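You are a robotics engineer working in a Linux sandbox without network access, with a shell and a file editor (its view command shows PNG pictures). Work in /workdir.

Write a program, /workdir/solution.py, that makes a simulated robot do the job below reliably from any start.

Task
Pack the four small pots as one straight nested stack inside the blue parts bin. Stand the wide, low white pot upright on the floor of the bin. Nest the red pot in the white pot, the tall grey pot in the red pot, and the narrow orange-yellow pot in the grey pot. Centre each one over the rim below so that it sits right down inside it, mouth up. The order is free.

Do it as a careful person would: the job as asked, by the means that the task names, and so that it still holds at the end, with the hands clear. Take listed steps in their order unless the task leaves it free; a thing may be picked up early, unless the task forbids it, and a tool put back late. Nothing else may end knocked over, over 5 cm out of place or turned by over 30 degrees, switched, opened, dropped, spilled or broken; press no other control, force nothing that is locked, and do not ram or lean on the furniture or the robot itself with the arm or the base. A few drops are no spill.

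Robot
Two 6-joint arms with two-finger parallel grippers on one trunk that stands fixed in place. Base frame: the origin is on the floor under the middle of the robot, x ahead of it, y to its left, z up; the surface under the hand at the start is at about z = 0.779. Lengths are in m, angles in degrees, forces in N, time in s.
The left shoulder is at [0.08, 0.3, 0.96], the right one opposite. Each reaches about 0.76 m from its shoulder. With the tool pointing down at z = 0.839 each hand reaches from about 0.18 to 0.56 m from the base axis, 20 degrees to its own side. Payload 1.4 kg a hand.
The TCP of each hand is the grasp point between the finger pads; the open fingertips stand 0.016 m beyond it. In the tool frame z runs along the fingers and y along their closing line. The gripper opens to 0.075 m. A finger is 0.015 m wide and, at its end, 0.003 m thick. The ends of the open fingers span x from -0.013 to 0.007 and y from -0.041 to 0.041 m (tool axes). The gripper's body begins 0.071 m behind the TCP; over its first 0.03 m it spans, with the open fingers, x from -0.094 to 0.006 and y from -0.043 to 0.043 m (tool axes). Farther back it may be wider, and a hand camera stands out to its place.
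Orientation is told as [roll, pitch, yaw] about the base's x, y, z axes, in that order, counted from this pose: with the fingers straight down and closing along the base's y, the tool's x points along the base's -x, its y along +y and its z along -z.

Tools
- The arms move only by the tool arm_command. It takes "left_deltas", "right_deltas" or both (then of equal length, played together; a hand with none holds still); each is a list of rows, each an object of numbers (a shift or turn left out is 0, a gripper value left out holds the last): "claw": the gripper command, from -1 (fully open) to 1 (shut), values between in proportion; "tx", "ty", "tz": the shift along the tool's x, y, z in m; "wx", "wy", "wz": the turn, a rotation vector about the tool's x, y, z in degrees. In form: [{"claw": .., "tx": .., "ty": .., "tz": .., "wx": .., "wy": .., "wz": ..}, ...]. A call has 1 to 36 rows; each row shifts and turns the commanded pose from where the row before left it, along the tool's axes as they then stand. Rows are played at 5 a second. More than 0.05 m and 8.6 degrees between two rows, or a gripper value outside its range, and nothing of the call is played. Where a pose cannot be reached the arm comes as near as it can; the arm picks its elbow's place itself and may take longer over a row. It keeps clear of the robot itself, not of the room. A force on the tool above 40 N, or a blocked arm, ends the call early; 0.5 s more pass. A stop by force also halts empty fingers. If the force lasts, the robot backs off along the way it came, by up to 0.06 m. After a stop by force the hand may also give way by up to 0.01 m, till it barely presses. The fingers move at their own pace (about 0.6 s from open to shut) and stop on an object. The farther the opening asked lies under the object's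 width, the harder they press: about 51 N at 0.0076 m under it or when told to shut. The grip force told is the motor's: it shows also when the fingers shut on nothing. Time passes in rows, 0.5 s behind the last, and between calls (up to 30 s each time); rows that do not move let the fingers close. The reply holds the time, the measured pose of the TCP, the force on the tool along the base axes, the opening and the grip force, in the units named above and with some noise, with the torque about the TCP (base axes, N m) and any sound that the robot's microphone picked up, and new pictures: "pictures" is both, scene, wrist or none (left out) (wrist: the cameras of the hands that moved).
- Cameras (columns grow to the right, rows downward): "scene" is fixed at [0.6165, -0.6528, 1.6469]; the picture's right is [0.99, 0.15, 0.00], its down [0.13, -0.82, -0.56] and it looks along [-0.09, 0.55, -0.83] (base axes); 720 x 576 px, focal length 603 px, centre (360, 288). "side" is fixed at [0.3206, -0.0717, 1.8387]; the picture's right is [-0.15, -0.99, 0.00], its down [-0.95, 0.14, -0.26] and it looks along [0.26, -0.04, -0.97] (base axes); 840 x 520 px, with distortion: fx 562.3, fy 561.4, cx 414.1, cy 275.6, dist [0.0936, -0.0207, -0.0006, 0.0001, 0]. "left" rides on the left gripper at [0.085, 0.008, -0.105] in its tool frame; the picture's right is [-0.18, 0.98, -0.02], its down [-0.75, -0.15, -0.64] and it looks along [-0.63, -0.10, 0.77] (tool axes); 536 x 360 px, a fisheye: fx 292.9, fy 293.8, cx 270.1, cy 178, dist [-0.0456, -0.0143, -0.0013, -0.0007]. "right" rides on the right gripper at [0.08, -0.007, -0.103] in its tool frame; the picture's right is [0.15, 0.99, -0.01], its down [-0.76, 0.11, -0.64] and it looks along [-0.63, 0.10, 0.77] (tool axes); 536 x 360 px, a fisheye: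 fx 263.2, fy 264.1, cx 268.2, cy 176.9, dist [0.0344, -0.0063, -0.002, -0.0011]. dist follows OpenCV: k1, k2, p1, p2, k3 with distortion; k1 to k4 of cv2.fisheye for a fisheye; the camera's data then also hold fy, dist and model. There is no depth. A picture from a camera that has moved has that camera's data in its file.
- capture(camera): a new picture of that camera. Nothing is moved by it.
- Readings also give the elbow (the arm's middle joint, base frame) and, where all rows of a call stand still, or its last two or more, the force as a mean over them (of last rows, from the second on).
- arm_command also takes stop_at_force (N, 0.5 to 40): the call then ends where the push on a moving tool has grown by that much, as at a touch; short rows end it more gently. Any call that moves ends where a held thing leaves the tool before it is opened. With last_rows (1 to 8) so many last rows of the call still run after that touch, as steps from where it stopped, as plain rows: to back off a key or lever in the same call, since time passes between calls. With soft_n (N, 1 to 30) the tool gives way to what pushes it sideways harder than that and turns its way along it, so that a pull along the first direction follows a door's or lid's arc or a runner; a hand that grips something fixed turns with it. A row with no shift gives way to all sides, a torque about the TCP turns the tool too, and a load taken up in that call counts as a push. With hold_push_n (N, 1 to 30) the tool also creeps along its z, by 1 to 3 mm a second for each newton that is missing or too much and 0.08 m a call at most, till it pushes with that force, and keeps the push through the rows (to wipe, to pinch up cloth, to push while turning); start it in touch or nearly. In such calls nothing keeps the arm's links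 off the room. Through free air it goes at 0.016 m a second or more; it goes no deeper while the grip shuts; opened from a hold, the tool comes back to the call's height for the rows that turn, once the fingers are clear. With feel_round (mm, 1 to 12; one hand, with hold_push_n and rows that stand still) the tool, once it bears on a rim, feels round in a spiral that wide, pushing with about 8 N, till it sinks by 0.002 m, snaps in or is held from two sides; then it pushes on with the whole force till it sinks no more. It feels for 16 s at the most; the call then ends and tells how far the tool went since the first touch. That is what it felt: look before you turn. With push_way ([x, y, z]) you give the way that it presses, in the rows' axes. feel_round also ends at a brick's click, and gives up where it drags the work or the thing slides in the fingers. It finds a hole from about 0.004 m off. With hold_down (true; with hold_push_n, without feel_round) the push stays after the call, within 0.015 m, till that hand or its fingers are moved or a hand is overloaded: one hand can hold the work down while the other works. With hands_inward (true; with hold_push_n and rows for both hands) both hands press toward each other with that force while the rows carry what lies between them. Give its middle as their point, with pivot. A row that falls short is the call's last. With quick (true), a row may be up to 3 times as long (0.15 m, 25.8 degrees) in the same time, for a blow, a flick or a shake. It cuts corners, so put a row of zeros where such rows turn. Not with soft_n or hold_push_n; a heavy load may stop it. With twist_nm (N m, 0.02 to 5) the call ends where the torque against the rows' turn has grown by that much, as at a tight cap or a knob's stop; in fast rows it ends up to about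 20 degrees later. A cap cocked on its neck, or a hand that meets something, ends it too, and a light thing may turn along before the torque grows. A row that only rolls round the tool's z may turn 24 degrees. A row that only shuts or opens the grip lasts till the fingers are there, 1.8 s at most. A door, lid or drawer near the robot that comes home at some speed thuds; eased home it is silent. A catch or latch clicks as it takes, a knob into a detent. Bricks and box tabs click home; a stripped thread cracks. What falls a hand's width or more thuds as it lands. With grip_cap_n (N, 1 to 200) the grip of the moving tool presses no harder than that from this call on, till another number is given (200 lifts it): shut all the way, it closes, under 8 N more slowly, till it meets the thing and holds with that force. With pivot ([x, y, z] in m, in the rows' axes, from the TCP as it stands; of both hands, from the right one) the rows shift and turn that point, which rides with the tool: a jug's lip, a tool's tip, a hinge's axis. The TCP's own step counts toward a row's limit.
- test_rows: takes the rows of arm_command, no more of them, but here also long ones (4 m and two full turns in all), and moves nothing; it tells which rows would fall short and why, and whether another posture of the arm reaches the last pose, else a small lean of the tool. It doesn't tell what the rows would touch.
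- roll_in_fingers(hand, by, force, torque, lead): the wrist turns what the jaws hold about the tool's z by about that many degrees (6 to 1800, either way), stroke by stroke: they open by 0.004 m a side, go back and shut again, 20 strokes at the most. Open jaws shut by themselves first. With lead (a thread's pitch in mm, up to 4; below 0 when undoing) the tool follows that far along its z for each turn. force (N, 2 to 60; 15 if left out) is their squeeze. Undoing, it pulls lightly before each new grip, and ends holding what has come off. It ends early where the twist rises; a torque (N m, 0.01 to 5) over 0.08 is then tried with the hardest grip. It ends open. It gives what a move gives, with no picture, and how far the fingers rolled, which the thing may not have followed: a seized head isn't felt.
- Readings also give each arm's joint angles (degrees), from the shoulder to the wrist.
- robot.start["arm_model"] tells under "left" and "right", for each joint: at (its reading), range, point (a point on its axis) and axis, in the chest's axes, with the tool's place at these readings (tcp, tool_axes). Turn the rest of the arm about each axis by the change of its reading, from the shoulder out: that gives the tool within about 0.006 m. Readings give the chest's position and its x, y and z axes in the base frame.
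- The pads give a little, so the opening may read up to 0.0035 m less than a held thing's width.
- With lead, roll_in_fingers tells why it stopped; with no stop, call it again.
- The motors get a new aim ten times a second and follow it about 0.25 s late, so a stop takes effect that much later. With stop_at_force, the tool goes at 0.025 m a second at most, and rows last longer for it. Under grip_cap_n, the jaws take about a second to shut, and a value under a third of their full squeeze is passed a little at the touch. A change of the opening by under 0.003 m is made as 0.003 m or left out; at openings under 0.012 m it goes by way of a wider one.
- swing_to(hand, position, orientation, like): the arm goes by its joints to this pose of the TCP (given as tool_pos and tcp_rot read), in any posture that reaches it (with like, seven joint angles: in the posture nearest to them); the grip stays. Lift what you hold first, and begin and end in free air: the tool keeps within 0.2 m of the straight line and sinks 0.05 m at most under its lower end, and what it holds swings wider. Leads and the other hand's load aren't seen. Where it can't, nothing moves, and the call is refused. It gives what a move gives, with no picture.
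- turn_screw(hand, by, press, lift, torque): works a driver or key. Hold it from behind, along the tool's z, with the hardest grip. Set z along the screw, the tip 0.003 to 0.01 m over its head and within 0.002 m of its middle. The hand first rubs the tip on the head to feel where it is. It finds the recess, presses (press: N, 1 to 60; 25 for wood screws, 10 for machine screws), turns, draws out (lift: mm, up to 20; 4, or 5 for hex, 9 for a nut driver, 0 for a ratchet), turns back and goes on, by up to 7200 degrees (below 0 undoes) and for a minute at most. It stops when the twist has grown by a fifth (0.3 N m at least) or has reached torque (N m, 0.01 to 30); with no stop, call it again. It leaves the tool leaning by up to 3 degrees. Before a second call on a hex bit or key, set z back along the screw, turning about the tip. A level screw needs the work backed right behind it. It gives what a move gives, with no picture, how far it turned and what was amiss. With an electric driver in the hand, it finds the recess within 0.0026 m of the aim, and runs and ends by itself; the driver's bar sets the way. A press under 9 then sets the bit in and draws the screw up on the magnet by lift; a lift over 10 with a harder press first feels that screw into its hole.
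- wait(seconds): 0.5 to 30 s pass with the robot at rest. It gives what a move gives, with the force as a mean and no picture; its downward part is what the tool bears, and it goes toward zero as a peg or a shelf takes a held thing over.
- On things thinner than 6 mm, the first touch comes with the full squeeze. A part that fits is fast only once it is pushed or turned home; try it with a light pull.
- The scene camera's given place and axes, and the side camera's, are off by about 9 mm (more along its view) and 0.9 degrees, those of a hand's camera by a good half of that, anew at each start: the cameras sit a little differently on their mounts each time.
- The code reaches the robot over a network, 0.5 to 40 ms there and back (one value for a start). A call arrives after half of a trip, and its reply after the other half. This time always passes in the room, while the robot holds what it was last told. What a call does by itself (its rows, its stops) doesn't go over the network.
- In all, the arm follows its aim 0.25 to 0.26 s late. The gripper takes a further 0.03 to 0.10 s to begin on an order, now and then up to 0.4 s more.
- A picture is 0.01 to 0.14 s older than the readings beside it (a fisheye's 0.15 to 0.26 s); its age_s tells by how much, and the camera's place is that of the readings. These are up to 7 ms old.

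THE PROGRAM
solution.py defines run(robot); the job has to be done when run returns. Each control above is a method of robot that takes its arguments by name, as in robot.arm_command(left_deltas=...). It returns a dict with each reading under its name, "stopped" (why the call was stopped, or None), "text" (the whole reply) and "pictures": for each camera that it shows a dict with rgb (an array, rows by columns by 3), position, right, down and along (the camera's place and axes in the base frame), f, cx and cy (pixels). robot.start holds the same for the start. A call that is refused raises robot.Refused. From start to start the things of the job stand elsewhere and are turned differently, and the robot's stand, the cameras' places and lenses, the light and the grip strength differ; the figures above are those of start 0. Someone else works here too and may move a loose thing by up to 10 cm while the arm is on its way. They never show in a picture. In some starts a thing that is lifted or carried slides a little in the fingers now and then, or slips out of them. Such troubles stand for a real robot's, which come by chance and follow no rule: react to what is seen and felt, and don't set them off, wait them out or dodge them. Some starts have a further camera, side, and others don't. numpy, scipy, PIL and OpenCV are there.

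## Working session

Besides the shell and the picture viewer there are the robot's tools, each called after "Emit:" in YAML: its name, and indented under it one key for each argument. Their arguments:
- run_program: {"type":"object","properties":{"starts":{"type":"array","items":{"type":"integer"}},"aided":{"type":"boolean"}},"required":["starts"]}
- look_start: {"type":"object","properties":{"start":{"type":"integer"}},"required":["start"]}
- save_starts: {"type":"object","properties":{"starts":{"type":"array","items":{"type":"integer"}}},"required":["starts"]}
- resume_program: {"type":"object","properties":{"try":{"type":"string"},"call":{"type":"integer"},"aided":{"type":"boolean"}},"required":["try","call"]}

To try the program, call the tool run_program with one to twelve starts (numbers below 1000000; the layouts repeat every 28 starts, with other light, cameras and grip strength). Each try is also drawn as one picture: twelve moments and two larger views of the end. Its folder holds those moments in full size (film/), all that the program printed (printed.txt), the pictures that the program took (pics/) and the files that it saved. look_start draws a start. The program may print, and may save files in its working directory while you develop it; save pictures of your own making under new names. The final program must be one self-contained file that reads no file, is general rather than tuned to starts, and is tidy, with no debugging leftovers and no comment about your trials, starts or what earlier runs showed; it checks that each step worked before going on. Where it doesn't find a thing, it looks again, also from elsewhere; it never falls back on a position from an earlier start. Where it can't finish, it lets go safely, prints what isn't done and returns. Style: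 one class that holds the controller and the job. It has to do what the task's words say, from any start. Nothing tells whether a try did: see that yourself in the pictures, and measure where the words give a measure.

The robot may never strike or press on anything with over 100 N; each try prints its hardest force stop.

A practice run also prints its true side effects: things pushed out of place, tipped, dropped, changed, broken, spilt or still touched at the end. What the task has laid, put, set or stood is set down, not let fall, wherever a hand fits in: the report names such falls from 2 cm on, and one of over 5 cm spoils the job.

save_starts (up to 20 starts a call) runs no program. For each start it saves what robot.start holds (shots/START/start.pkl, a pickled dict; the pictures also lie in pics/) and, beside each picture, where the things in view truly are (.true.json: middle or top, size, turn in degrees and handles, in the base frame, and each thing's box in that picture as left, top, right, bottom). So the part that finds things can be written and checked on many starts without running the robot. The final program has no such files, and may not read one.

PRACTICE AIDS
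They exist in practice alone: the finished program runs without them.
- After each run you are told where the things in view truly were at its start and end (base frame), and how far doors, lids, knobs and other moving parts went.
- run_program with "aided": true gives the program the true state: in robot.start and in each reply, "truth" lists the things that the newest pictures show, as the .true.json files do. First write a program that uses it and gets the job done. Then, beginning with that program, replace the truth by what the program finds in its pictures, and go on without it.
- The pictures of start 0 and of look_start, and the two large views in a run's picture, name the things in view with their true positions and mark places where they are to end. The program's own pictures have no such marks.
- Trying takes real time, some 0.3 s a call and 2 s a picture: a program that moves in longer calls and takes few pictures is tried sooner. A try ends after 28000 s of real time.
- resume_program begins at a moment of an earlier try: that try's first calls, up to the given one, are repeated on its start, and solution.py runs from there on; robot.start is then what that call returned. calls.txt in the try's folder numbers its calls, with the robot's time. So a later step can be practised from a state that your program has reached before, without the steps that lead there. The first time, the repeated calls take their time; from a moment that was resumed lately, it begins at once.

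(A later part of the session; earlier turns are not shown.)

```bash
cd /workdir && ls . src exp runs && cat build.sh && wc -l src/*
```

```text
.:
build.sh
exp
mont.py
o1
o2
pics
runs
shots
show.py
sol_dev.py
solution.py
src
start0
v

exp:
dev.py
e1.py
e2.py
f1.py
f2.py
f3.py
f4.py
fit0.pkl
fit11.pkl
fit14.pkl
fit8.pkl
g1.py
g2.py
kin0.py
l1.py
l2.py
lib.py
p1.py
probe.py
t0.py
t1.py
t2.py
vis.py

runs:
003_start0
004_start0
004_start11
004_start14
004_start8
005_start8
006_start7
007_start7
008_start7
009_start18
009_start35

src:
a_head.py
c_core.py
d_see.py
e_move.py
f_plan.py
z_dev.py
cat src/[a-z]_*.py > sol_dev.py
  394 src/a_head.py
  116 src/c_core.py
  196 src/d_see.py
  112 src/e_move.py
  101 src/f_plan.py
    2 src/z_dev.py
  921 total
```

```bash
cd /workdir && cat src/a_head.py
```

```text
"""Nest four pots (white, red, grey, orange) as one stack inside the blue parts bin.

One Kalman filter holds the places of the things together with the errors of the
cameras and arms; it is fed by fitting outlines to the pictures.  A sampling planner
chooses grasps that are in reach and clear, and the last centimetres of every pick
and placement are steered by the hand's camera.  Lengths are in m, angles in rad.
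"""
import itertools
from types import SimpleNamespace

import cv2
import numpy as np
from scipy import ndimage
from scipy.spatial import ConvexHull, cKDTree
from scipy.spatial.transform import Rotation

DEG = np.pi / 180
UP = np.array([0.0, 0.0, 1.0])
HANDS = ("left", "right")

# The arm: link lengths, the TCP from the wrist's centre, and each joint's lag by friction.
SHOULDER, UPPER_ARM, FOREARM, WRIST = 0.02, 0.264, 0.2522, 0.074
ELBOW_STRAIGHT = 13.76 * DEG
TCP_OFFSET = np.array([0.044, 0.0, 0.1663])
JOINT_LAG = np.array([0.2, 0.7, 0.5, 0.45, 0.3, 0.3]) * DEG
JOINT_RANGE = np.array([[-140, -85, 2, -88, -88, -118], [140, 115, 173, 88, 88, 118]]) * DEG
FOLDED = np.array([0, -40, 130, 50, 0, 0]) * DEG
DOWN = np.diag([-1.0, 1.0, -1.0])
OPEN = 0.075
# How far the tool may lie from where the joint model puts it.
PLAY = np.array(3 * [0.0025] + 3 * [0.4 * DEG])

# The +y finger in tool axes, y counted from its pad: its outline as the hand's camera
# sees it, and the corners of its solid.
MIRROR = np.array([1.0, -1.0, 1.0])
FINGER_OUTLINE = np.array([
    [-0.0507, 0.0022, -0.0367], [-0.0069, -0.0003, 0.0129], [0.006, 0.0001, 0.0165],
    [0.0068, 0.0029, 0.016], [0.007, 0.0076, -0.0113], [0.0069, 0.0239, -0.0501],
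    [0.0038, 0.0256, -0.0653]])
FINGER_SOLID = np.vstack([FINGER_OUTLINE, [[0.004, 0.003, -0.066], [-0.09, 0.003, -0.066],
                                           [-0.09, 0.02, -0.066]]])
PALM_SOLID = np.array(list(itertools.product((-0.094, 0.004), (-0.05, 0.05), (-0.1, -0.062))))

# Nominal shapes; the size of each thing is measured as a scale on them.
# Pots, from the outermost inward: rim radius, foot radius, height.
POTS = {"white": (0.0436, 0.0385, 0.0504), "red": (0.0386, 0.0335, 0.0702),
        "grey": (0.0353, 0.0311, 0.1104), "orange": (0.0319, 0.028, 0.08)}
# The bin: half width, half length, height, height of the low front, length of the slope.
BIN = (0.0725, 0.111, 0.115, 0.053, 0.048)
# What each pot stands in, and how thick the floor of that is.
BELOW = {"white": ("bin", 0.004), "red": ("white", 0.007), "grey": ("red", 0.007), "orange": ("grey", 0.007)}
TWIST = 14 * DEG
COLOURED = ("bin", "red", "orange")

# The planner's costs: of setting a pot down for a new grasp, and of what is not worth trying.
REGRASP, HOPELESS = 4.0, 300.0


# ---------------------------------------------------------------- geometry

def unit(v):
    return v / np.maximum(np.linalg.norm(v, axis=-1, keepdims=True), 1e-12)


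def turn(vector):
    """Rotation matrix of a rotation vector."""
    return cv2.Rodrigues(np.asarray(vector, float))[0]


def about(axis, angle):
    """Rotation matrices about the coordinate axis 0, 1 or 2."""
    i, j = (axis + 1) % 3, (axis + 2) % 3
    rot = np.zeros(np.shape(angle) + (3, 3))
    rot[..., axis, axis] = 1
    rot[..., i, i] = rot[..., j, j] = np.cos(angle)
    rot[..., j, i] = np.sin(angle)
    rot[..., i, j] = -rot[..., j, i]
    return rot


def frame(place=(0, 0, 0), rot=np.eye(3)):
    """4 x 4 poses from places and rotation matrices."""
    place = np.asarray(place, float)
    pose = np.zeros(np.broadcast_shapes(place.shape[:-1], rot.shape[:-2]) + (4, 4))
    pose[..., :3, :3], pose[..., :3, 3], pose[..., 3, 3] = rot, place, 1
    return pose


def apply(pose, points):
    return points @ np.swapaxes(pose[..., :3, :3], -1, -2) + pose[..., None, :3, 3]


def shifted(pose, shift):
    return frame(pose[..., :3, 3] + shift, pose[..., :3, :3])


def nudged(pose, twist):
    """The pose shifted, and turned about its own origin, along the outer axes."""
    return frame(pose[..., :3, 3] + twist[:3], turn(twist[3:6]) @ pose[..., :3, :3])


def difference(goal, pose):
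    """The twist that nudges the pose to the goal."""
    spin = Rotation.from_matrix(goal[:3, :3] @ pose[:3, :3].T).as_rotvec()
    return np.r_[goal[:3, 3] - pose[:3, 3], spin]


def grid(*axes):
    return np.stack(np.meshgrid(*axes, indexing="ij"), -1).reshape(-1, len(axes))


def steeply(excess):
    return np.exp(np.minimum(excess, 8))


def midpoints(count):
    return (np.arange(count) + 0.5) / count


def blocked(points, eye, faces, solid):
    """Which points lie behind a solid face of a convex body, seen from the eye."""
    slope = (points - eye) @ faces[:, :3].T + 1e-12
    hit = -(faces[:, :3] @ eye + faces[:, 3]) / slope
    enter, leave = np.where(slope < 0, hit, -np.inf), np.where(slope > 0, hit, np.inf)
    first, last = enter.max(1), leave.min(1)
    return (first < last) & (last > 0) & (
        (first < 1) & solid[enter.argmax(1)] | (last < 1) & solid[leave.argmin(1)])


# ---------------------------------------------------------------- kinematics

def chain(base, q):
    """Points and axes of the six joints, and the tool's pose."""
    swing = about(2, q[..., 0])
    pitch = np.cumsum(q[..., 1:4], -1)
    upper, fore, hand = (swing @ about(1, angle) for angle in
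                         (pitch[..., 0], pitch[..., 1] - ELBOW_STRAIGHT, pitch[..., 2]))
    shoulder = base + SHOULDER * swing[..., 0]
    elbow = shoulder + UPPER_ARM * upper[..., 2]
    wrist = elbow + FOREARM * fore[..., 2]
    centre = wrist + WRIST * hand[..., 2]
    rot = hand @ about(0, q[..., 4]) @ about(2, q[..., 5])
    points = np.stack([base + 0 * elbow, shoulder, elbow, wrist, centre, centre], -2)
    axes = np.stack([swing[..., 2]] + 3 * [swing[..., 1]] + [hand[..., 0], rot[..., 2]], -2)
    return points, axes, frame(centre + rot @ TCP_OFFSET, rot)


def joints_for(base, pose, least_bend):
    """Joint angles that come nearest to tool poses, and the reach left (below 0: too far)."""
    centre = pose[..., :3, 3] - pose[..., :3, :3] @ TCP_OFFSET - base
    swing = np.arctan2(centre[..., 1], centre[..., 0])
    rot = about(2, -swing) @ pose[..., :3, :3]
    pitch = np.arctan2(rot[..., 0, 2], rot[..., 2, 2]) % (2 * np.pi)
    out = np.hypot(centre[..., 0], centre[..., 1]) - SHOULDER - WRIST * np.sin(pitch)
    up = centre[..., 2] - WRIST * np.cos(pitch)
    span = np.hypot(out, up)
    bend = np.arccos(np.clip((span ** 2 - UPPER_ARM ** 2 - FOREARM ** 2)
                             / (2 * UPPER_ARM * FOREARM), -1, np.cos(least_bend)))
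    lean = np.arctan2(out, up) - np.arctan2(FOREARM * np.sin(bend),
                                            UPPER_ARM + FOREARM * np.cos(bend))
    elbow = bend + ELBOW_STRAIGHT
    q = np.stack([swing, lean, elbow, pitch - lean - elbow,
                  np.arcsin(np.clip(-rot[..., 1, 2], -1, 1)),
                  np.arctan2(rot[..., 1, 0], rot[..., 1, 1])], -1)
    return q, UPPER_ARM + FOREARM - span


def between(start, goal, step):
    """Poses on the straight way to the goal, about a step apart."""
    twist = difference(goal, start)
    count = int(max(np.linalg.norm(twist[:3]), 0.2 * np.linalg.norm(twist[3:])) / step) + 1
    return np.array([nudged(start, twist * (i + 1) / count) for i in range(count)])


def rows_through(base, path):
    """Rows that lead from the first joint angles of a path through the others, easing out."""
    def steps(part):
        poses = chain(base, np.array(part))[2]
        moves = np.linalg.inv(poses[:-1]) @ poses[1:]
        return np.c_[moves[:, :3, 3], Rotation.from_matrix(moves[:, :3, :3]).as_rotvec() / DEG]

    fine = [path[0]]
    for start, end in zip(path, path[1:]):
        for count in itertools.count(2):
            part = np.linspace(start, end, count)
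            if (np.linalg.norm(steps(part).reshape(-1, 2, 3), axis=2) < (0.04, 8)).all():
                break
        fine += list(part[1:])
    fine[-1:] = [fine[-2] + share * (fine[-1] - fine[-2]) for share in (0.55, 0.85, 1)]
    return [dict(zip(("tx", "ty", "tz", "wx", "wy", "wz"), row)) for row in steps(fine).tolist()]


# ---------------------------------------------------------------- pictures

def pixels(view, points):
    """Pixels of points given in the camera's axes."""
    x, y, z = np.moveaxis(points, -1, 0)
    k = view.dist
    if view.fisheye:
        r = np.hypot(x, y) + 1e-9
        angle = np.minimum(np.arctan2(r, z), 1.45)
        s = angle * angle
        gain = angle * (1 + s * (k[0] + s * (k[1] + s * (k[2] + s * k[3])))) / r
        u, v = x * gain, y * gain
    else:
        z = np.maximum(z, 1e-3)
        x, y = x / z, y / z
        s = np.minimum(x * x + y * y, 1.5)
        gain = 1 + s * (k[0] + s * (k[1] + s * k[4])) + 2 * (k[2] * y + k[3] * x) * (s < 1.5)
        u, v = x * gain + k[3] * s, y * gain + k[2] * s
    return np.stack([u, v], -1) * view.focal + view.centre


def project(view, eye, points):
    return pixels(view, (points - eye[:3, 3]) @ eye[:3, :3])


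def project_edges(view, eye, points, tangents):
    """Pixels of edge points and the unit normals there."""
    at = project(view, eye, points)
    along = unit(project(view, eye, points + 1e-3 * tangents) - at)
    return at, along[..., ::-1] * [-1, 1]


def sample(image, at):
    """Bilinear look-up for an array of pixels of any shape."""
    flat = at.reshape(-1, 2).astype(np.float32)
    rows = np.resize(flat, (-(-len(flat) // 512), 512, 2))
    found = cv2.remap(image, rows, None, cv2.INTER_LINEAR, borderMode=cv2.BORDER_CONSTANT)
    return found.reshape(-1, *image.shape[2:])[:len(flat)].reshape(at.shape[:-1] + image.shape[2:])


def make_view(name, picture):
    """A picture with its lens, its edge directions and its colour maps."""
    rgb = np.asarray(picture["rgb"], np.float32)
    image = cv2.GaussianBlur(rgb, (0, 0), 0.7)
    soft = np.log(cv2.GaussianBlur(rgb, (0, 0), 1.0) + 25)
    gx, gy = cv2.Sobel(soft, -1, 1, 0) / 8, cv2.Sobel(soft, -1, 0, 1) / 8
    xx, xy, yy = (cv2.GaussianBlur(g.sum(2), (0, 0), 0.8) for g in (gx * gx, gx * gy, gy * gy))
    noise = 5 * np.percentile(xx + yy, 40) + 0.012 ** 2
    r, g, b = np.moveaxis(image / (image.sum(2, keepdims=True) + 30), 2, 0)
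    tints = {"bin": b - np.maximum(r, g), "red": r - 1.7 * np.maximum(g, b) + 0.04,
             "orange": np.minimum(np.minimum(r - 0.04, 1.4 * g) - 1.45 * b, 2.1 * g - r + 0.1)}
    lit = cv2.morphologyEx((image.max(2) > 14).astype(np.uint8), cv2.MORPH_CLOSE, np.ones((15, 15)))
    u, _, vt = np.linalg.svd(np.column_stack([picture[k] for k in ("right", "down", "along")]))
    return SimpleNamespace(
        name=name, image=image, pose=frame(picture["position"], u @ vt),
        focal=np.array([picture["f"], picture.get("fy", picture["f"])]),
        centre=np.array([picture["cx"], picture["cy"]]) - 0.5,
        dist=np.r_[picture.get("dist", []), np.zeros(5)], fisheye=picture.get("model") == "fisheye",
        grain=np.dstack([xx - yy, 2 * xy]) / (xx + yy + np.float32(noise))[..., None],
        colour={k: np.clip((tint - 0.06) / 0.08, 0, 1) for k, tint in tints.items()},
        valid=cv2.erode(lit, np.ones((7, 7)), borderValue=0).astype(np.float32))


def edge_support(view, at, normals):
    """Near 1 where the picture has an edge that runs the expected way, else 0 or less."""
    nx, ny = normals[..., 0], normals[..., 1]
    grain = sample(view.grain, at)
    return grain[..., 0] * (nx * nx - ny * ny) + grain[..., 1] * 2 * nx * ny


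def nearest_edges(view, at, normals, reach):
    """Offsets along the normals to the likeliest edges, and how distinct these are."""
    steps = np.arange(-reach - 1, reach + 1.01, 0.5)
    side = normals[:, None, ::-1] * [-1.5, 1.5]
    line = at[:, None] + steps[:, None] * normals[:, None]
    shade = sum(sample(view.image, line + k * side) for k in (-1, 0, 1)) / 3
    slope = np.linalg.norm(shade[:, 4:] - shade[:, :-4], axis=2) / (shade.mean((1, 2))[:, None] + 30)
    before, here, after, steps = slope[:, :-2], slope[:, 1:-1], slope[:, 2:], steps[3:-3]
    merit = (here >= before) * (here > after) * here ** 0.7 * np.exp(-(steps / (0.9 * reach)) ** 2)
    best = np.arange(len(at)), merit.argmax(1)
    a, b, c, found = before[best], here[best], after[best], merit[best] > 0
    offset = steps[best[1]] + 0.25 * (a - c) / np.minimum(a - 2 * b + c, -1e-9)
    return np.where(found, offset, 0), found * b * b / (b * b + 0.06 ** 2)


# ---------------------------------------------------------------- shapes

def polyline(corners, counts):
    """Points along a line of corners, with the line's direction at each."""
    runs = list(zip(corners, np.diff(corners, axis=0), counts))
    return (np.vstack([start + np.outer(midpoints(n), run) for start, run, n in runs]),
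            np.vstack([np.tile(unit(run), (n, 1)) for _, run, n in runs]))


def corners_of(name):
    """Corners of a thing's convex hull in its own axes, from the middle of its foot."""
    if name == "bin":
        wide, long, high, front, slope = BIN
        side = ((long, 0), (long, high), (slope - long, high), (-long, front), (-long, 0))
        return np.array([[x, y, z] for x in (-wide, wide) for y, z in side])
    rim, foot, height = POTS[name]
    ring = about(2, 2 * np.pi * midpoints(20))[..., 0]
    return np.vstack([foot * ring, rim * ring + height * UP])


def bin_outline(eye, spacing):
    """Points and tangents of the bin's silhouette; the eye is in the bin's axes."""
    corners = corners_of("bin")
    ahead = unit(corners.mean(0) - eye)
    right = unit(np.cross(ahead, [0.3, 0.5, 0.01]))
    seen = (corners - eye) @ np.column_stack([right, np.cross(ahead, right), ahead])
    loop = ConvexHull(seen[:, :2] / np.maximum(seen[:, 2:], 1e-3)).vertices[::-1]
    loop = corners[np.r_[loop, loop[0]]]
    lengths = np.linalg.norm(np.diff(loop, axis=0), axis=1)
    points, tangents = polyline(loop, np.ceil(lengths / spacing).astype(int))
    return points, tangents, np.full(len(points), spacing), np.ones(len(points), bool)


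def pot_outline(name, eye, count, axis=UP):
    """Points, tangents, lengths and silhouette flags of the edges that a pot shows.

    The eyes, of which there may be many, and the points count from its foot.
    """
    rim, foot, height = POTS[name]
    level = (eye * axis).sum(-1, keepdims=True)
    flat = eye - level * axis
    distance = np.linalg.norm(flat, axis=-1, keepdims=True) + 1e-9
    graze = np.arccos(np.clip((foot + (rim - foot) * level / height) / distance, -1, 1))
    run, one = midpoints(count), np.ones_like(graze)
    near, far = (2 * run - 1) * graze, graze + 2 * run * (np.pi - graze)
    above, below = level > height, level < 0
    parts = [(near, 1, 2 * graze * rim * np.where(above, 1.5, 1), ~above, -1),
             (far, above, 2 * (np.pi - graze) * (rim * above + foot * below), True, 2 * above - 1),
             (near, 0, 2 * graze * foot * (1 if name in COLOURED else 0.5), True, 1),
             (graze * np.sign(run - 0.5), 2 * run % 1, 2 * height * (graze > 0.3), True, 0)]
    angle, rise, length, outer, sense = (
        np.concatenate([part[k] * one * np.ones(count) for part in parts], -1) for k in range(5))
    toward, axis = (flat / distance)[..., None, :], np.asarray(axis)[..., None, :]
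    beside = np.cross(axis, toward)
    cos, sin, rise, sense = (a[..., None] for a in (np.cos(angle), np.sin(angle), rise, sense))
    radial = cos * toward + sin * beside
    slant = radial * (rim - foot) + axis * height
    tangents = np.where(sense == 0, np.sign(sin) * slant / height, sense * (cos * beside - sin * toward))
    return radial * foot + rise * slant, tangents, length / count, outer > 0


def finger_outline(width):
    points, tangents = polyline(FINGER_OUTLINE + [0, width / 2, 0], (8, 3, 3, 5, 8, 3))
    return np.vstack([points, points * MIRROR]), np.vstack([tangents, -tangents * MIRROR])



def surface_of(name):
    """Points all over the walls of a thing, in its own axes."""
    corners = corners_of(name)
    if name == "bin":
        tops = polyline(corners[[1, 2, 3, 8, 7, 6, 1]], (30, 14, 24, 14, 30, 24))[0]
        feet = tops * [1, 1, 0]
    else:
        feet, tops = np.split(corners, 2)
    return np.linspace(feet, tops, 18).reshape(-1, 3)


def hand_balls(width, camera):
    """Centres and radii of balls that cover the hand and its camera, in tool axes."""
    back = polyline(np.array([[0.005, 0, 0.017, 0.002], [0.003, 0, -0.011, 0.004],
                              [-0.004, 0, -0.05, 0.012], [-0.006, 0, -0.066, 0.012]]), (4, 4, 1))[0]
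    edge = np.linspace([-0.006, 0, 0.011, 0.002], [-0.075, 0, -0.064, 0.008], 9)
    finger = np.vstack([back, edge])
    finger[:, 1] = width / 2 + finger[:, 3]
    palm = grid([-0.005, -0.03, -0.058, -0.083], [-0.032, 0, 0.032], [-0.082], [0.014])
    wrist = [[-0.044, 0, z, 0.033] for z in (-0.115, -0.14, -0.166, -0.24)] + [[-0.09, 0, -0.166, 0.035]]
    boom = np.linspace([0, 0, -0.115, 0.007], [*camera, 0.007], 6)
    return np.vstack([finger, finger * [1, -1, 1, 1], palm, wrist, boom, [[*camera, 0.014]]])


def grasp_pose(name, side, tilt, depth, ahead=0.0):
    """The tool's pose in a pot's axes, tilted toward +x with its tips this deep under the rim.

    Side 1 or -1 pinches the wall on that side; side 0 centres the hand on the pot.
    """
    rim, foot, height = POTS[name]
    rot = about(0, -side * (rim - foot) / height) @ about(1, -tilt) @ DOWN
    middle = 0.45 * depth * np.tan(tilt) - 0.01 * np.cos(tilt) ** 3
    tip = [(middle if side else min(middle + 0.003, 0.008)) + ahead, side * (rim - 0.002), height - depth]
    return frame(tip - rot @ FINGER_OUTLINE[2], rot)


def grasps_of(name):
    """Ways to hold a pot: the pose, the openings to take and to leave it, and a cost."""
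    grasps = []
    for tilt in np.array([0, 12, 22, 30, 37, 43, 48, 53, 57, 61, 65, 69, 73, 76]) * DEG:
        steep = (tilt / (55 * DEG)) ** 4
        if name == "orange":
            grasps += [SimpleNamespace(pose=grasp_pose(name, 0, tilt, 0.014 + short / 2, -short), tilt=tilt,
                                       side=0, wide=OPEN, free=OPEN, cost=steep + (short / 0.005) ** 2)
                       for short in ((0, 0.005, 0.01, 0.015, 0.02) if tilt > 63 * DEG else (0,))]
        elif tilt < 70 * DEG:
            depth = min(0.016 if name == "white" else 0.019, 0.034 / np.tan(tilt + 1e-6))
            grasps += [SimpleNamespace(pose=grasp_pose(name, side, tilt, depth), tilt=tilt,
                                       side=side, wide=0.026, free=0.016, cost=steep) for side in (1, -1)]
    return grasps
```

```bash
cd /workdir && cat src/c_core.py src/d_see.py
```

```text
class PotPacker:
    """The controller and the job."""

    def __init__(self, robot):
        self.robot = robot
        self.reading = dict(robot.start)
        self.fixed = [name for name in robot.start["pictures"] if name not in HANDS]
        self.slots, self.mean, self.cov = {}, np.zeros(0), np.zeros((0, 0))
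        self.things, self.arms, self.footprints = {}, {}, []
        self.believe("bench", [0.015], [0.779])
        for camera in self.fixed:
            self.believe(camera, 3 * [0.009] + 3 * [0.7 * DEG])
        for name in ("bin", *POTS):
            self.believe((name, "scale"), [0.04 if name == "bin" else 0.008], [1.0])
        for hand in HANDS:
            chest = np.array(robot.start["chest position"])
            axis = robot.start["arm_model"][hand]["point"][0]
            arm = self.arms[hand] = SimpleNamespace(base=chest + [axis[0], axis[1], 0], q=None, lag=JOINT_LAG)
            self.believe((hand, "mount"), 3 * [0.005] + 3 * [0.3 * DEG])
            self.believe((hand, "joints"), np.array([1, 1.2, 2, 2, 2, 3, 1, 1, 1]) * DEG)
            self.believe((hand, "play"), PLAY)
            self.read_arm(hand)
            arm.aim = arm.q
            seen = make_view(hand, robot.start["pictures"][hand])
            arm.mount = np.linalg.inv(chain(arm.base, arm.q)[2]) @ seen.pose
            # The joints' errors turn the tool by degrees but shift it by millimetres only.
            postures = np.array([[0, 27, 93, 60, 0, 0], [0, 45, 60, 30, 0, 0]]) * DEG
            _, jacobian = self.sensitivity(lambda: np.ravel([self.tool(hand, q)[:3, 3] for q in postures]))
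            self.cov = self.cov - self.gain(jacobian, 0.008 ** 2 * np.eye(6)) @ jacobian @ self.cov

    # ------------------------------------------------------------ the estimate

    def believe(self, key, spread, mean=0.0):
        """Start, or start afresh, one block of the estimate."""
        if key not in self.slots:
            self.slots[key] = len(self.mean) + np.arange(len(spread))
            self.mean, self.cov = (np.pad(a, (0, len(spread))) for a in (self.mean, self.cov))
        slot = self.slots[key]
        self.mean[slot] = mean
        self.cov[slot] = self.cov[:, slot] = 0
        self.cov[slot, slot] = np.square(spread)

    def loosen(self, key, spread):
        slot = self.slots[key]
        self.cov[slot, slot] += np.square(spread)

    def value(self, key):
        return self.mean[self.slots[key]]

    def bench(self):
        return self.value("bench")[0]

    def scale(self, name):
        return self.value((name, "scale"))[0]

    def joint_error(self, hand, q):
        """True minus read joint angles: an offset each, and the sag of the pitch joints."""
        error = self.value((hand, "joints"))
        lever = np.sin(np.cumsum(q[..., 1:4], -1) - [0, ELBOW_STRAIGHT, 0])
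        sag = np.zeros_like(q)
        sag[..., 1:4] = error[6:] * (lever @ np.array([[0.6, 0, 0], [0.35, 0.8, 0], [0.1, 0.25, 1]]))
        return error[:6] + sag

    def tool(self, hand, q=None):
        """The true pose of the tool at these joint readings."""
        arm = self.arms[hand]
        q = arm.q if q is None else q
        return nudged(chain(arm.base, q + self.joint_error(hand, q))[2], self.value((hand, "play")))

    def eye(self, view):
        """The true pose of the camera that took a view, while the arms have not moved since."""
        if view.name in HANDS:
            return self.tool(view.name) @ nudged(self.arms[view.name].mount, self.value((view.name, "mount")))
        return nudged(view.pose, self.value(view.name))

    def carrier(self, holder):
        return self.tool(holder) if holder else frame(self.bench() * UP)

    def pose(self, name):
        """Pose of a thing: the middle of its foot, with z toward its mouth."""
        thing = self.things[name]
        return self.carrier(thing.holder) @ nudged(thing.origin, self.value(name))

    def locate(self, name, pose, spread, holder=None):
        """Take a thing to be about there, at rest or in a hand."""
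        self.things[name] = SimpleNamespace(holder=holder, origin=np.linalg.inv(self.carrier(holder)) @ pose)
        self.believe(name, spread)

    def sensitivity(self, function):
        """The function's value, and its Jacobian by the estimate."""
        value = function()
        jacobian = np.zeros((len(value), len(self.mean)))
        for i in np.flatnonzero(np.diag(self.cov) > 0):
            self.mean[i] += 1e-6
            jacobian[:, i] = (function() - value) / 1e-6
            self.mean[i] -= 1e-6
        return value, jacobian

    def gain(self, jacobian, noise):
        spread = jacobian @ self.cov
        return np.linalg.solve(spread @ jacobian.T + noise, spread).T


    def unsettle(self, name, shift, tilt=0.0):
        """Allow for a thing having slid: on its support, or about the fingers that hold it."""
        thing, slot = self.things[name], self.slots[name]
        if thing.holder:
            spins = tilt * thing.origin[:3, :2].T
            modes = np.vstack([shift * np.eye(6)[:3], np.c_[np.cross(spins, thing.origin[:3, 3]), spins]])
            self.cov[np.ix_(slot, slot)] += modes.T @ modes
        else:
            self.loosen(name, [shift, shift, 0, 0, 0, 5 * shift * (name == "bin")])

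    def mouth(self, name):
        return self.pose(name)[:3] @ [0, 0, POTS[name][2] * self.scale(name), 1]
    # ------------------------------------------------------------ seeing

    def view(self, camera, picture):
        """A view in which the camera's own hand is masked out."""
        view = make_view(camera, picture)
        if camera in HANDS:
            eye = nudged(self.arms[camera].mount, self.value((camera, "mount")))
            finger = FINGER_SOLID + [0, self.reading[camera + "_width"] / 2, 0]
            pieces = [finger[:5], finger[[0, 4, 5, 6, 7, 8, 9]]]
            mask = np.zeros(view.valid.shape, np.uint8)
            for solid in pieces + [piece * MIRROR for piece in pieces] + [PALM_SOLID]:
                at = project(view, eye, (solid[:, None] + solid).reshape(-1, 3) / 2)
                cv2.fillConvexPoly(mask, cv2.convexHull(np.round(at).astype(np.int32)), 1)
            view.valid *= 1 - cv2.dilate(mask, np.ones((7, 7)))
        return view

    def calibrate_mount(self, hand, picture):
        """Find the hand camera's true place on its bracket from the fingers' outline."""
        view, key = make_view(hand, picture), (hand, "mount")
        points, tangents = finger_outline(self.reading[hand + "_width"])
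        mount = self.arms[hand].mount
        normals = project_edges(view, mount, points, tangents)[1]
        shifts = grid(*3 * [np.arange(-0.021, 0.0211, 0.0015)])
        at, shade = project(view, mount, points - shifts[:, None]), np.log(view.image.mean(2) + 20)
        step = np.clip(sample(shade, at - 3 * normals) - sample(shade, at + 3 * normals), -0.6, 0.6)
        prior = self.mean.copy()
        self.mean[self.slots[key][:3]] = shifts[step.mean(1).argmax()]

        def relative():
            return np.linalg.inv(nudged(mount, self.value(key)))[:3].ravel()

        chain_rule = self.sensitivity(relative)[1]
        for reach in (5, 4, 3, 2, 2):
            cov = self.fit_edges(view, relative(), chain_rule, prior, points, tangents, 2.0, reach)
        self.cov = cov

    def fit_edges(self, view, relative, chain_rule, prior, points, tangents, weights, reach):
        """One step of the iterated filter; moves the mean and returns the covariance."""
        rot, place = np.hsplit(relative.reshape(3, 4), [3])
        seen = points @ rot.T + place.T
        at, normals = project_edges(view, np.eye(4), seen, tangents @ rot.T)
        offsets, distinct = nearest_edges(view, at, normals, reach)
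        slope = np.stack([((pixels(view, seen + 1e-5 * e) - at) * normals).sum(1) for e in np.eye(3)], 1)
        jacobian = (1e5 * slope[:, :, None] * np.c_[points, np.ones(len(at))][:, None]).reshape(-1, 12)
        jacobian = jacobian @ chain_rule
        trust = weights * distinct / (1 + (offsets / (0.35 * reach)) ** 2) + 1e-6
        shared = np.c_[0.3 * normals, 0.25 * np.sign(((at - at.mean(0)) * normals).sum(1))]
        gain = self.gain(jacobian, np.diag(0.6 ** 2 / trust) + shared @ shared.T)
        self.mean = prior + gain @ (offsets + jacobian @ (self.mean - prior))
        cov = self.cov - gain @ jacobian @ self.cov
        return (cov + cov.T) / 2

    def in_sight(self, view, points, own=None):
        """Which points of the room neither a thing nor an arm hides from the camera."""
        eye = self.eye(view)[:3, 3]
        clear = np.ones(len(points), bool)
        for name in self.things:
            if name != own:
                local = apply(np.linalg.inv(self.pose(name)), np.vstack([points, eye])) / self.scale(name)
                faces = ConvexHull(corners_of(name)).equations
                clear &= ~blocked(local[:-1], local[-1], faces, faces[:, 2] < 0.3)
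        for hand in HANDS:
            if hand != view.name:
                rays = points - eye
                for centre, radius in zip(*self.arm_balls(hand)):
                    part = np.clip(rays @ (centre - eye) / (rays * rays).sum(1), 0, 1)
                    clear &= np.linalg.norm(eye + part[:, None] * rays - centre, axis=1) > radius
        return clear

    def outline(self, view, name):
        """The edges of a thing that nothing hides, in its own axes, and their share of all."""
        eye, pose, scale = self.eye(view), self.pose(name), self.scale(name)
        local = apply(np.linalg.inv(pose), eye[None, :3, 3])[0] / scale
        pixel = np.linalg.norm(local - 0.05 * UP) / view.focal[0]
        points, tangents, lengths, outer = (
            bin_outline(local, 6 * pixel) if name == "bin" else pot_outline(name, local, 30))
        weights = np.minimum(lengths / (4 * pixel), 1.5)
        where = apply(pose, scale * points)
        aside = 2.5 * pixel * unit(np.cross(where - eye[:3, 3], tangents @ pose[:3, :3].T))
        keep = self.in_sight(view, np.vstack([where + aside, where - aside]), name).reshape(2, -1).all(0)
        keep &= weights > 0
        return SimpleNamespace(points=points[keep], tangents=tangents[keep], weights=weights[keep],
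                               outer=outer[keep], whole=weights.sum())

    def support(self, view, name, points, tangents, outer, middle):
        """How well the picture bears out each edge point (camera axes), and whether it shows it."""
        at, normals = project_edges(view, np.eye(4), points, tangents)
        outward = 2.5 * normals * np.sign(((at - pixels(view, middle)) * normals).sum(-1, keepdims=True))
        merit = edge_support(view, at, normals)
        if name in COLOURED:
            step = sample(view.colour[name], at - outward) - sample(view.colour[name], at + outward)
            merit = np.where(outer, 0.4 * merit + 0.7 * step - 0.1, 0.6 * merit)
        else:
            merit = merit - sample(sum(view.colour.values()), at - outward) * outer * np.maximum(merit, 0)
        return merit, sample(view.valid, at)

    def register(self, view, name):
        """Fit a thing where it is expected.  True: seen; False: not there; None: cannot tell."""
        def relative():
            pose = np.linalg.inv(self.eye(view)) @ self.pose(name)
            return (pose[:3] * np.r_[3 * [self.scale(name)], 1]).ravel()

        def judge(edges, shifts):
            rot, place = np.hsplit(relative().reshape(3, 4), [3])
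            merit, shown = self.support(view, name, edges.points @ rot.T + place.T + shifts[:, None],
                                        edges.tangents @ rot.T, edges.outer,
                                        rot @ middle[:3] + place.T + shifts[:, None])
            return (merit * shown) @ edges.weights, shown @ edges.weights

        middle, still = np.r_[corners_of(name).mean(0), 1], np.zeros((1, 3))
        edges = self.outline(view, name)
        if len(edges.points) < 8 or judge(edges, still)[1][0] < max(8, 0.2 * edges.whole):
            return None
        value, chain_rule = self.sensitivity(relative)
        centre, moves = value.reshape(3, 4) @ middle, middle @ chain_rule.reshape(3, 4, -1)
        spread = moves @ self.cov @ moves.T + 1e-8 * np.eye(3)
        right = unit(np.cross([0, 1, 0], centre))
        axes = np.array([right, np.cross(unit(centre), right), unit(centre)])
        distance = np.linalg.norm(centre)
        step = distance / view.focal[0] * np.array([1.5, 1.5, distance / 0.04]) * ((2, 2, 0.8) if name == "bin" else 1)
        counts = np.minimum(3.5 * np.sqrt(np.diag(axes @ spread @ axes.T)) / step + 1, (20, 20, 5)).astype(int)
        shifts = grid(*(np.arange(-n, n + 1) for n in counts)) * step @ axes
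        surprise = (shifts @ np.linalg.inv(spread) * shifts).sum(1)
        shifts, surprise = shifts[surprise < 25], surprise[surprise < 25]
        merit, shown = judge(edges, shifts)
        best = shifts[np.argmax((merit - 0.15 * shown) / edges.weights.sum() - 0.006 * surprise)]
        prior = self.mean
        self.mean = prior + self.cov @ moves.T @ np.linalg.solve(spread, best)
        for reach in (10, 7, 5, 3, 2, 2) if name == "bin" else (5, 4, 3, 2, 2):
            edges = self.outline(view, name)
            if len(edges.points) < 8:
                self.mean = prior
                return None
            value = relative()
            shown = sample(view.valid, pixels(view, apply(value.reshape(3, 4), edges.points)))
            cov = self.fit_edges(view, value, chain_rule, prior, edges.points, edges.tangents,
                                 edges.weights * shown, reach)
        (merit,), (shown,) = judge(edges, still)
        self.note("fit", view.name, name, round(merit / (shown + 1e-6), 2), round(shown), round(shown / edges.whole, 2))  # DEV
        if shown > 6 and merit > 0.33 * shown + 1:
            self.cov = cov
            return True
        self.mean = prior
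        return False if shown > 0.5 * edges.whole else None

    def evidence(self, views, name, feet, axes=UP):
        """For each view, how much it speaks for a pot with its foot at each of these places."""
        found = np.zeros((len(views), len(feet)))
        axes = np.broadcast_to(axes, feet.shape)
        for row, view in zip(found, views):
            eye = self.eye(view)
            middles = (feet + POTS[name][2] / 2 * axes - eye[:3, 3]) @ eye[:3, :3]
            likely = cv2.dilate(view.colour[name] if name in COLOURED else view.valid, np.ones((35, 35)))
            chosen = np.flatnonzero(sample(likely, pixels(view, middles)) > 0.5)
            for part in np.array_split(chosen, len(chosen) // 4000 + 1) if len(chosen) else ():
                points, tangents, lengths, outer = pot_outline(name, eye[:3, 3] - feet[part], 10, axes[part])
                merit, shown = self.support(view, name, (points + feet[part, None] - eye[:3, 3]) @ eye[:3, :3],
                                            tangents @ eye[:3, :3], outer, middles[part, None])
                row[part] = (merit * shown * lengths).sum(1) / lengths.sum(1)
        return found

    def find_pot(self, views, name, near, within):
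        """Search the bench around a place for a standing pot, and fit it."""
        steps = np.arange(-within, within, 0.004)
        feet = np.c_[grid(steps, steps) + near[:2], np.full(len(steps) ** 2, self.bench())]
        free = np.min([np.linalg.norm(feet - arm.base, axis=1) for arm in self.arms.values()], 0) < 0.95
        for other in self.things:
            if other != name and not self.things[other].holder:
                free &= np.linalg.norm((feet - self.pose(other)[:3, 3])[:, :2], axis=1) > 0.055
        found = np.zeros((len(views), len(feet)))
        found[:, free] = self.evidence(views, name, feet[free])
        found = ndimage.maximum_filter(found.reshape(-1, len(steps), len(steps)), (1, 3, 3))
        total = ndimage.gaussian_filter(np.maximum(found - 0.15, 0).sum(0), 0.7).ravel()
        self.note("find", name, feet[total.argmax()], total.max(), total[np.linalg.norm(feet - feet[total.argmax()], axis=1) > 0.04].max())  # DEV
        return feet[total.argmax()], total.max()

    def find_bin(self, views):
        """Search for the bin by its colour, then by its outline at each turn."""
        spots = np.c_[grid(np.arange(0, 1.1, 0.01), np.arange(-1, 1, 0.01)), np.full(22000, self.bench())]
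        blue = sum(sample(view.colour["bin"], project(view, self.eye(view), spots + 0.06 * UP)) for view in views)
        near = spots[ndimage.gaussian_filter(blue.reshape(110, 200), 6, mode="constant").argmax()]
        places = near + grid(*2 * [np.arange(-0.07, 0.071, 0.005)], [0])
        best = (0.0, None)
        for rot in about(2, np.arange(0, 360, 5) * DEG):
            total = 0
            for view in views:
                eye = self.eye(view)
                points, tangents, _, outer = bin_outline((eye[:3, 3] - near) @ rot, 0.015)
                middles = (places[:, None] + 0.05 * UP - eye[:3, 3]) @ eye[:3, :3]
                merit, shown = self.support(view, "bin", middles + (points - 0.05 * UP) @ rot.T @ eye[:3, :3],
                                            tangents @ rot.T @ eye[:3, :3], outer, middles)
                total = total + ndimage.grey_dilation((merit * shown).mean(1).reshape(29, 29), 3).ravel()
            if total.max() > best[0]:
                best = (total.max(), frame(places[total.argmax()], rot))
        return best[::-1]
```

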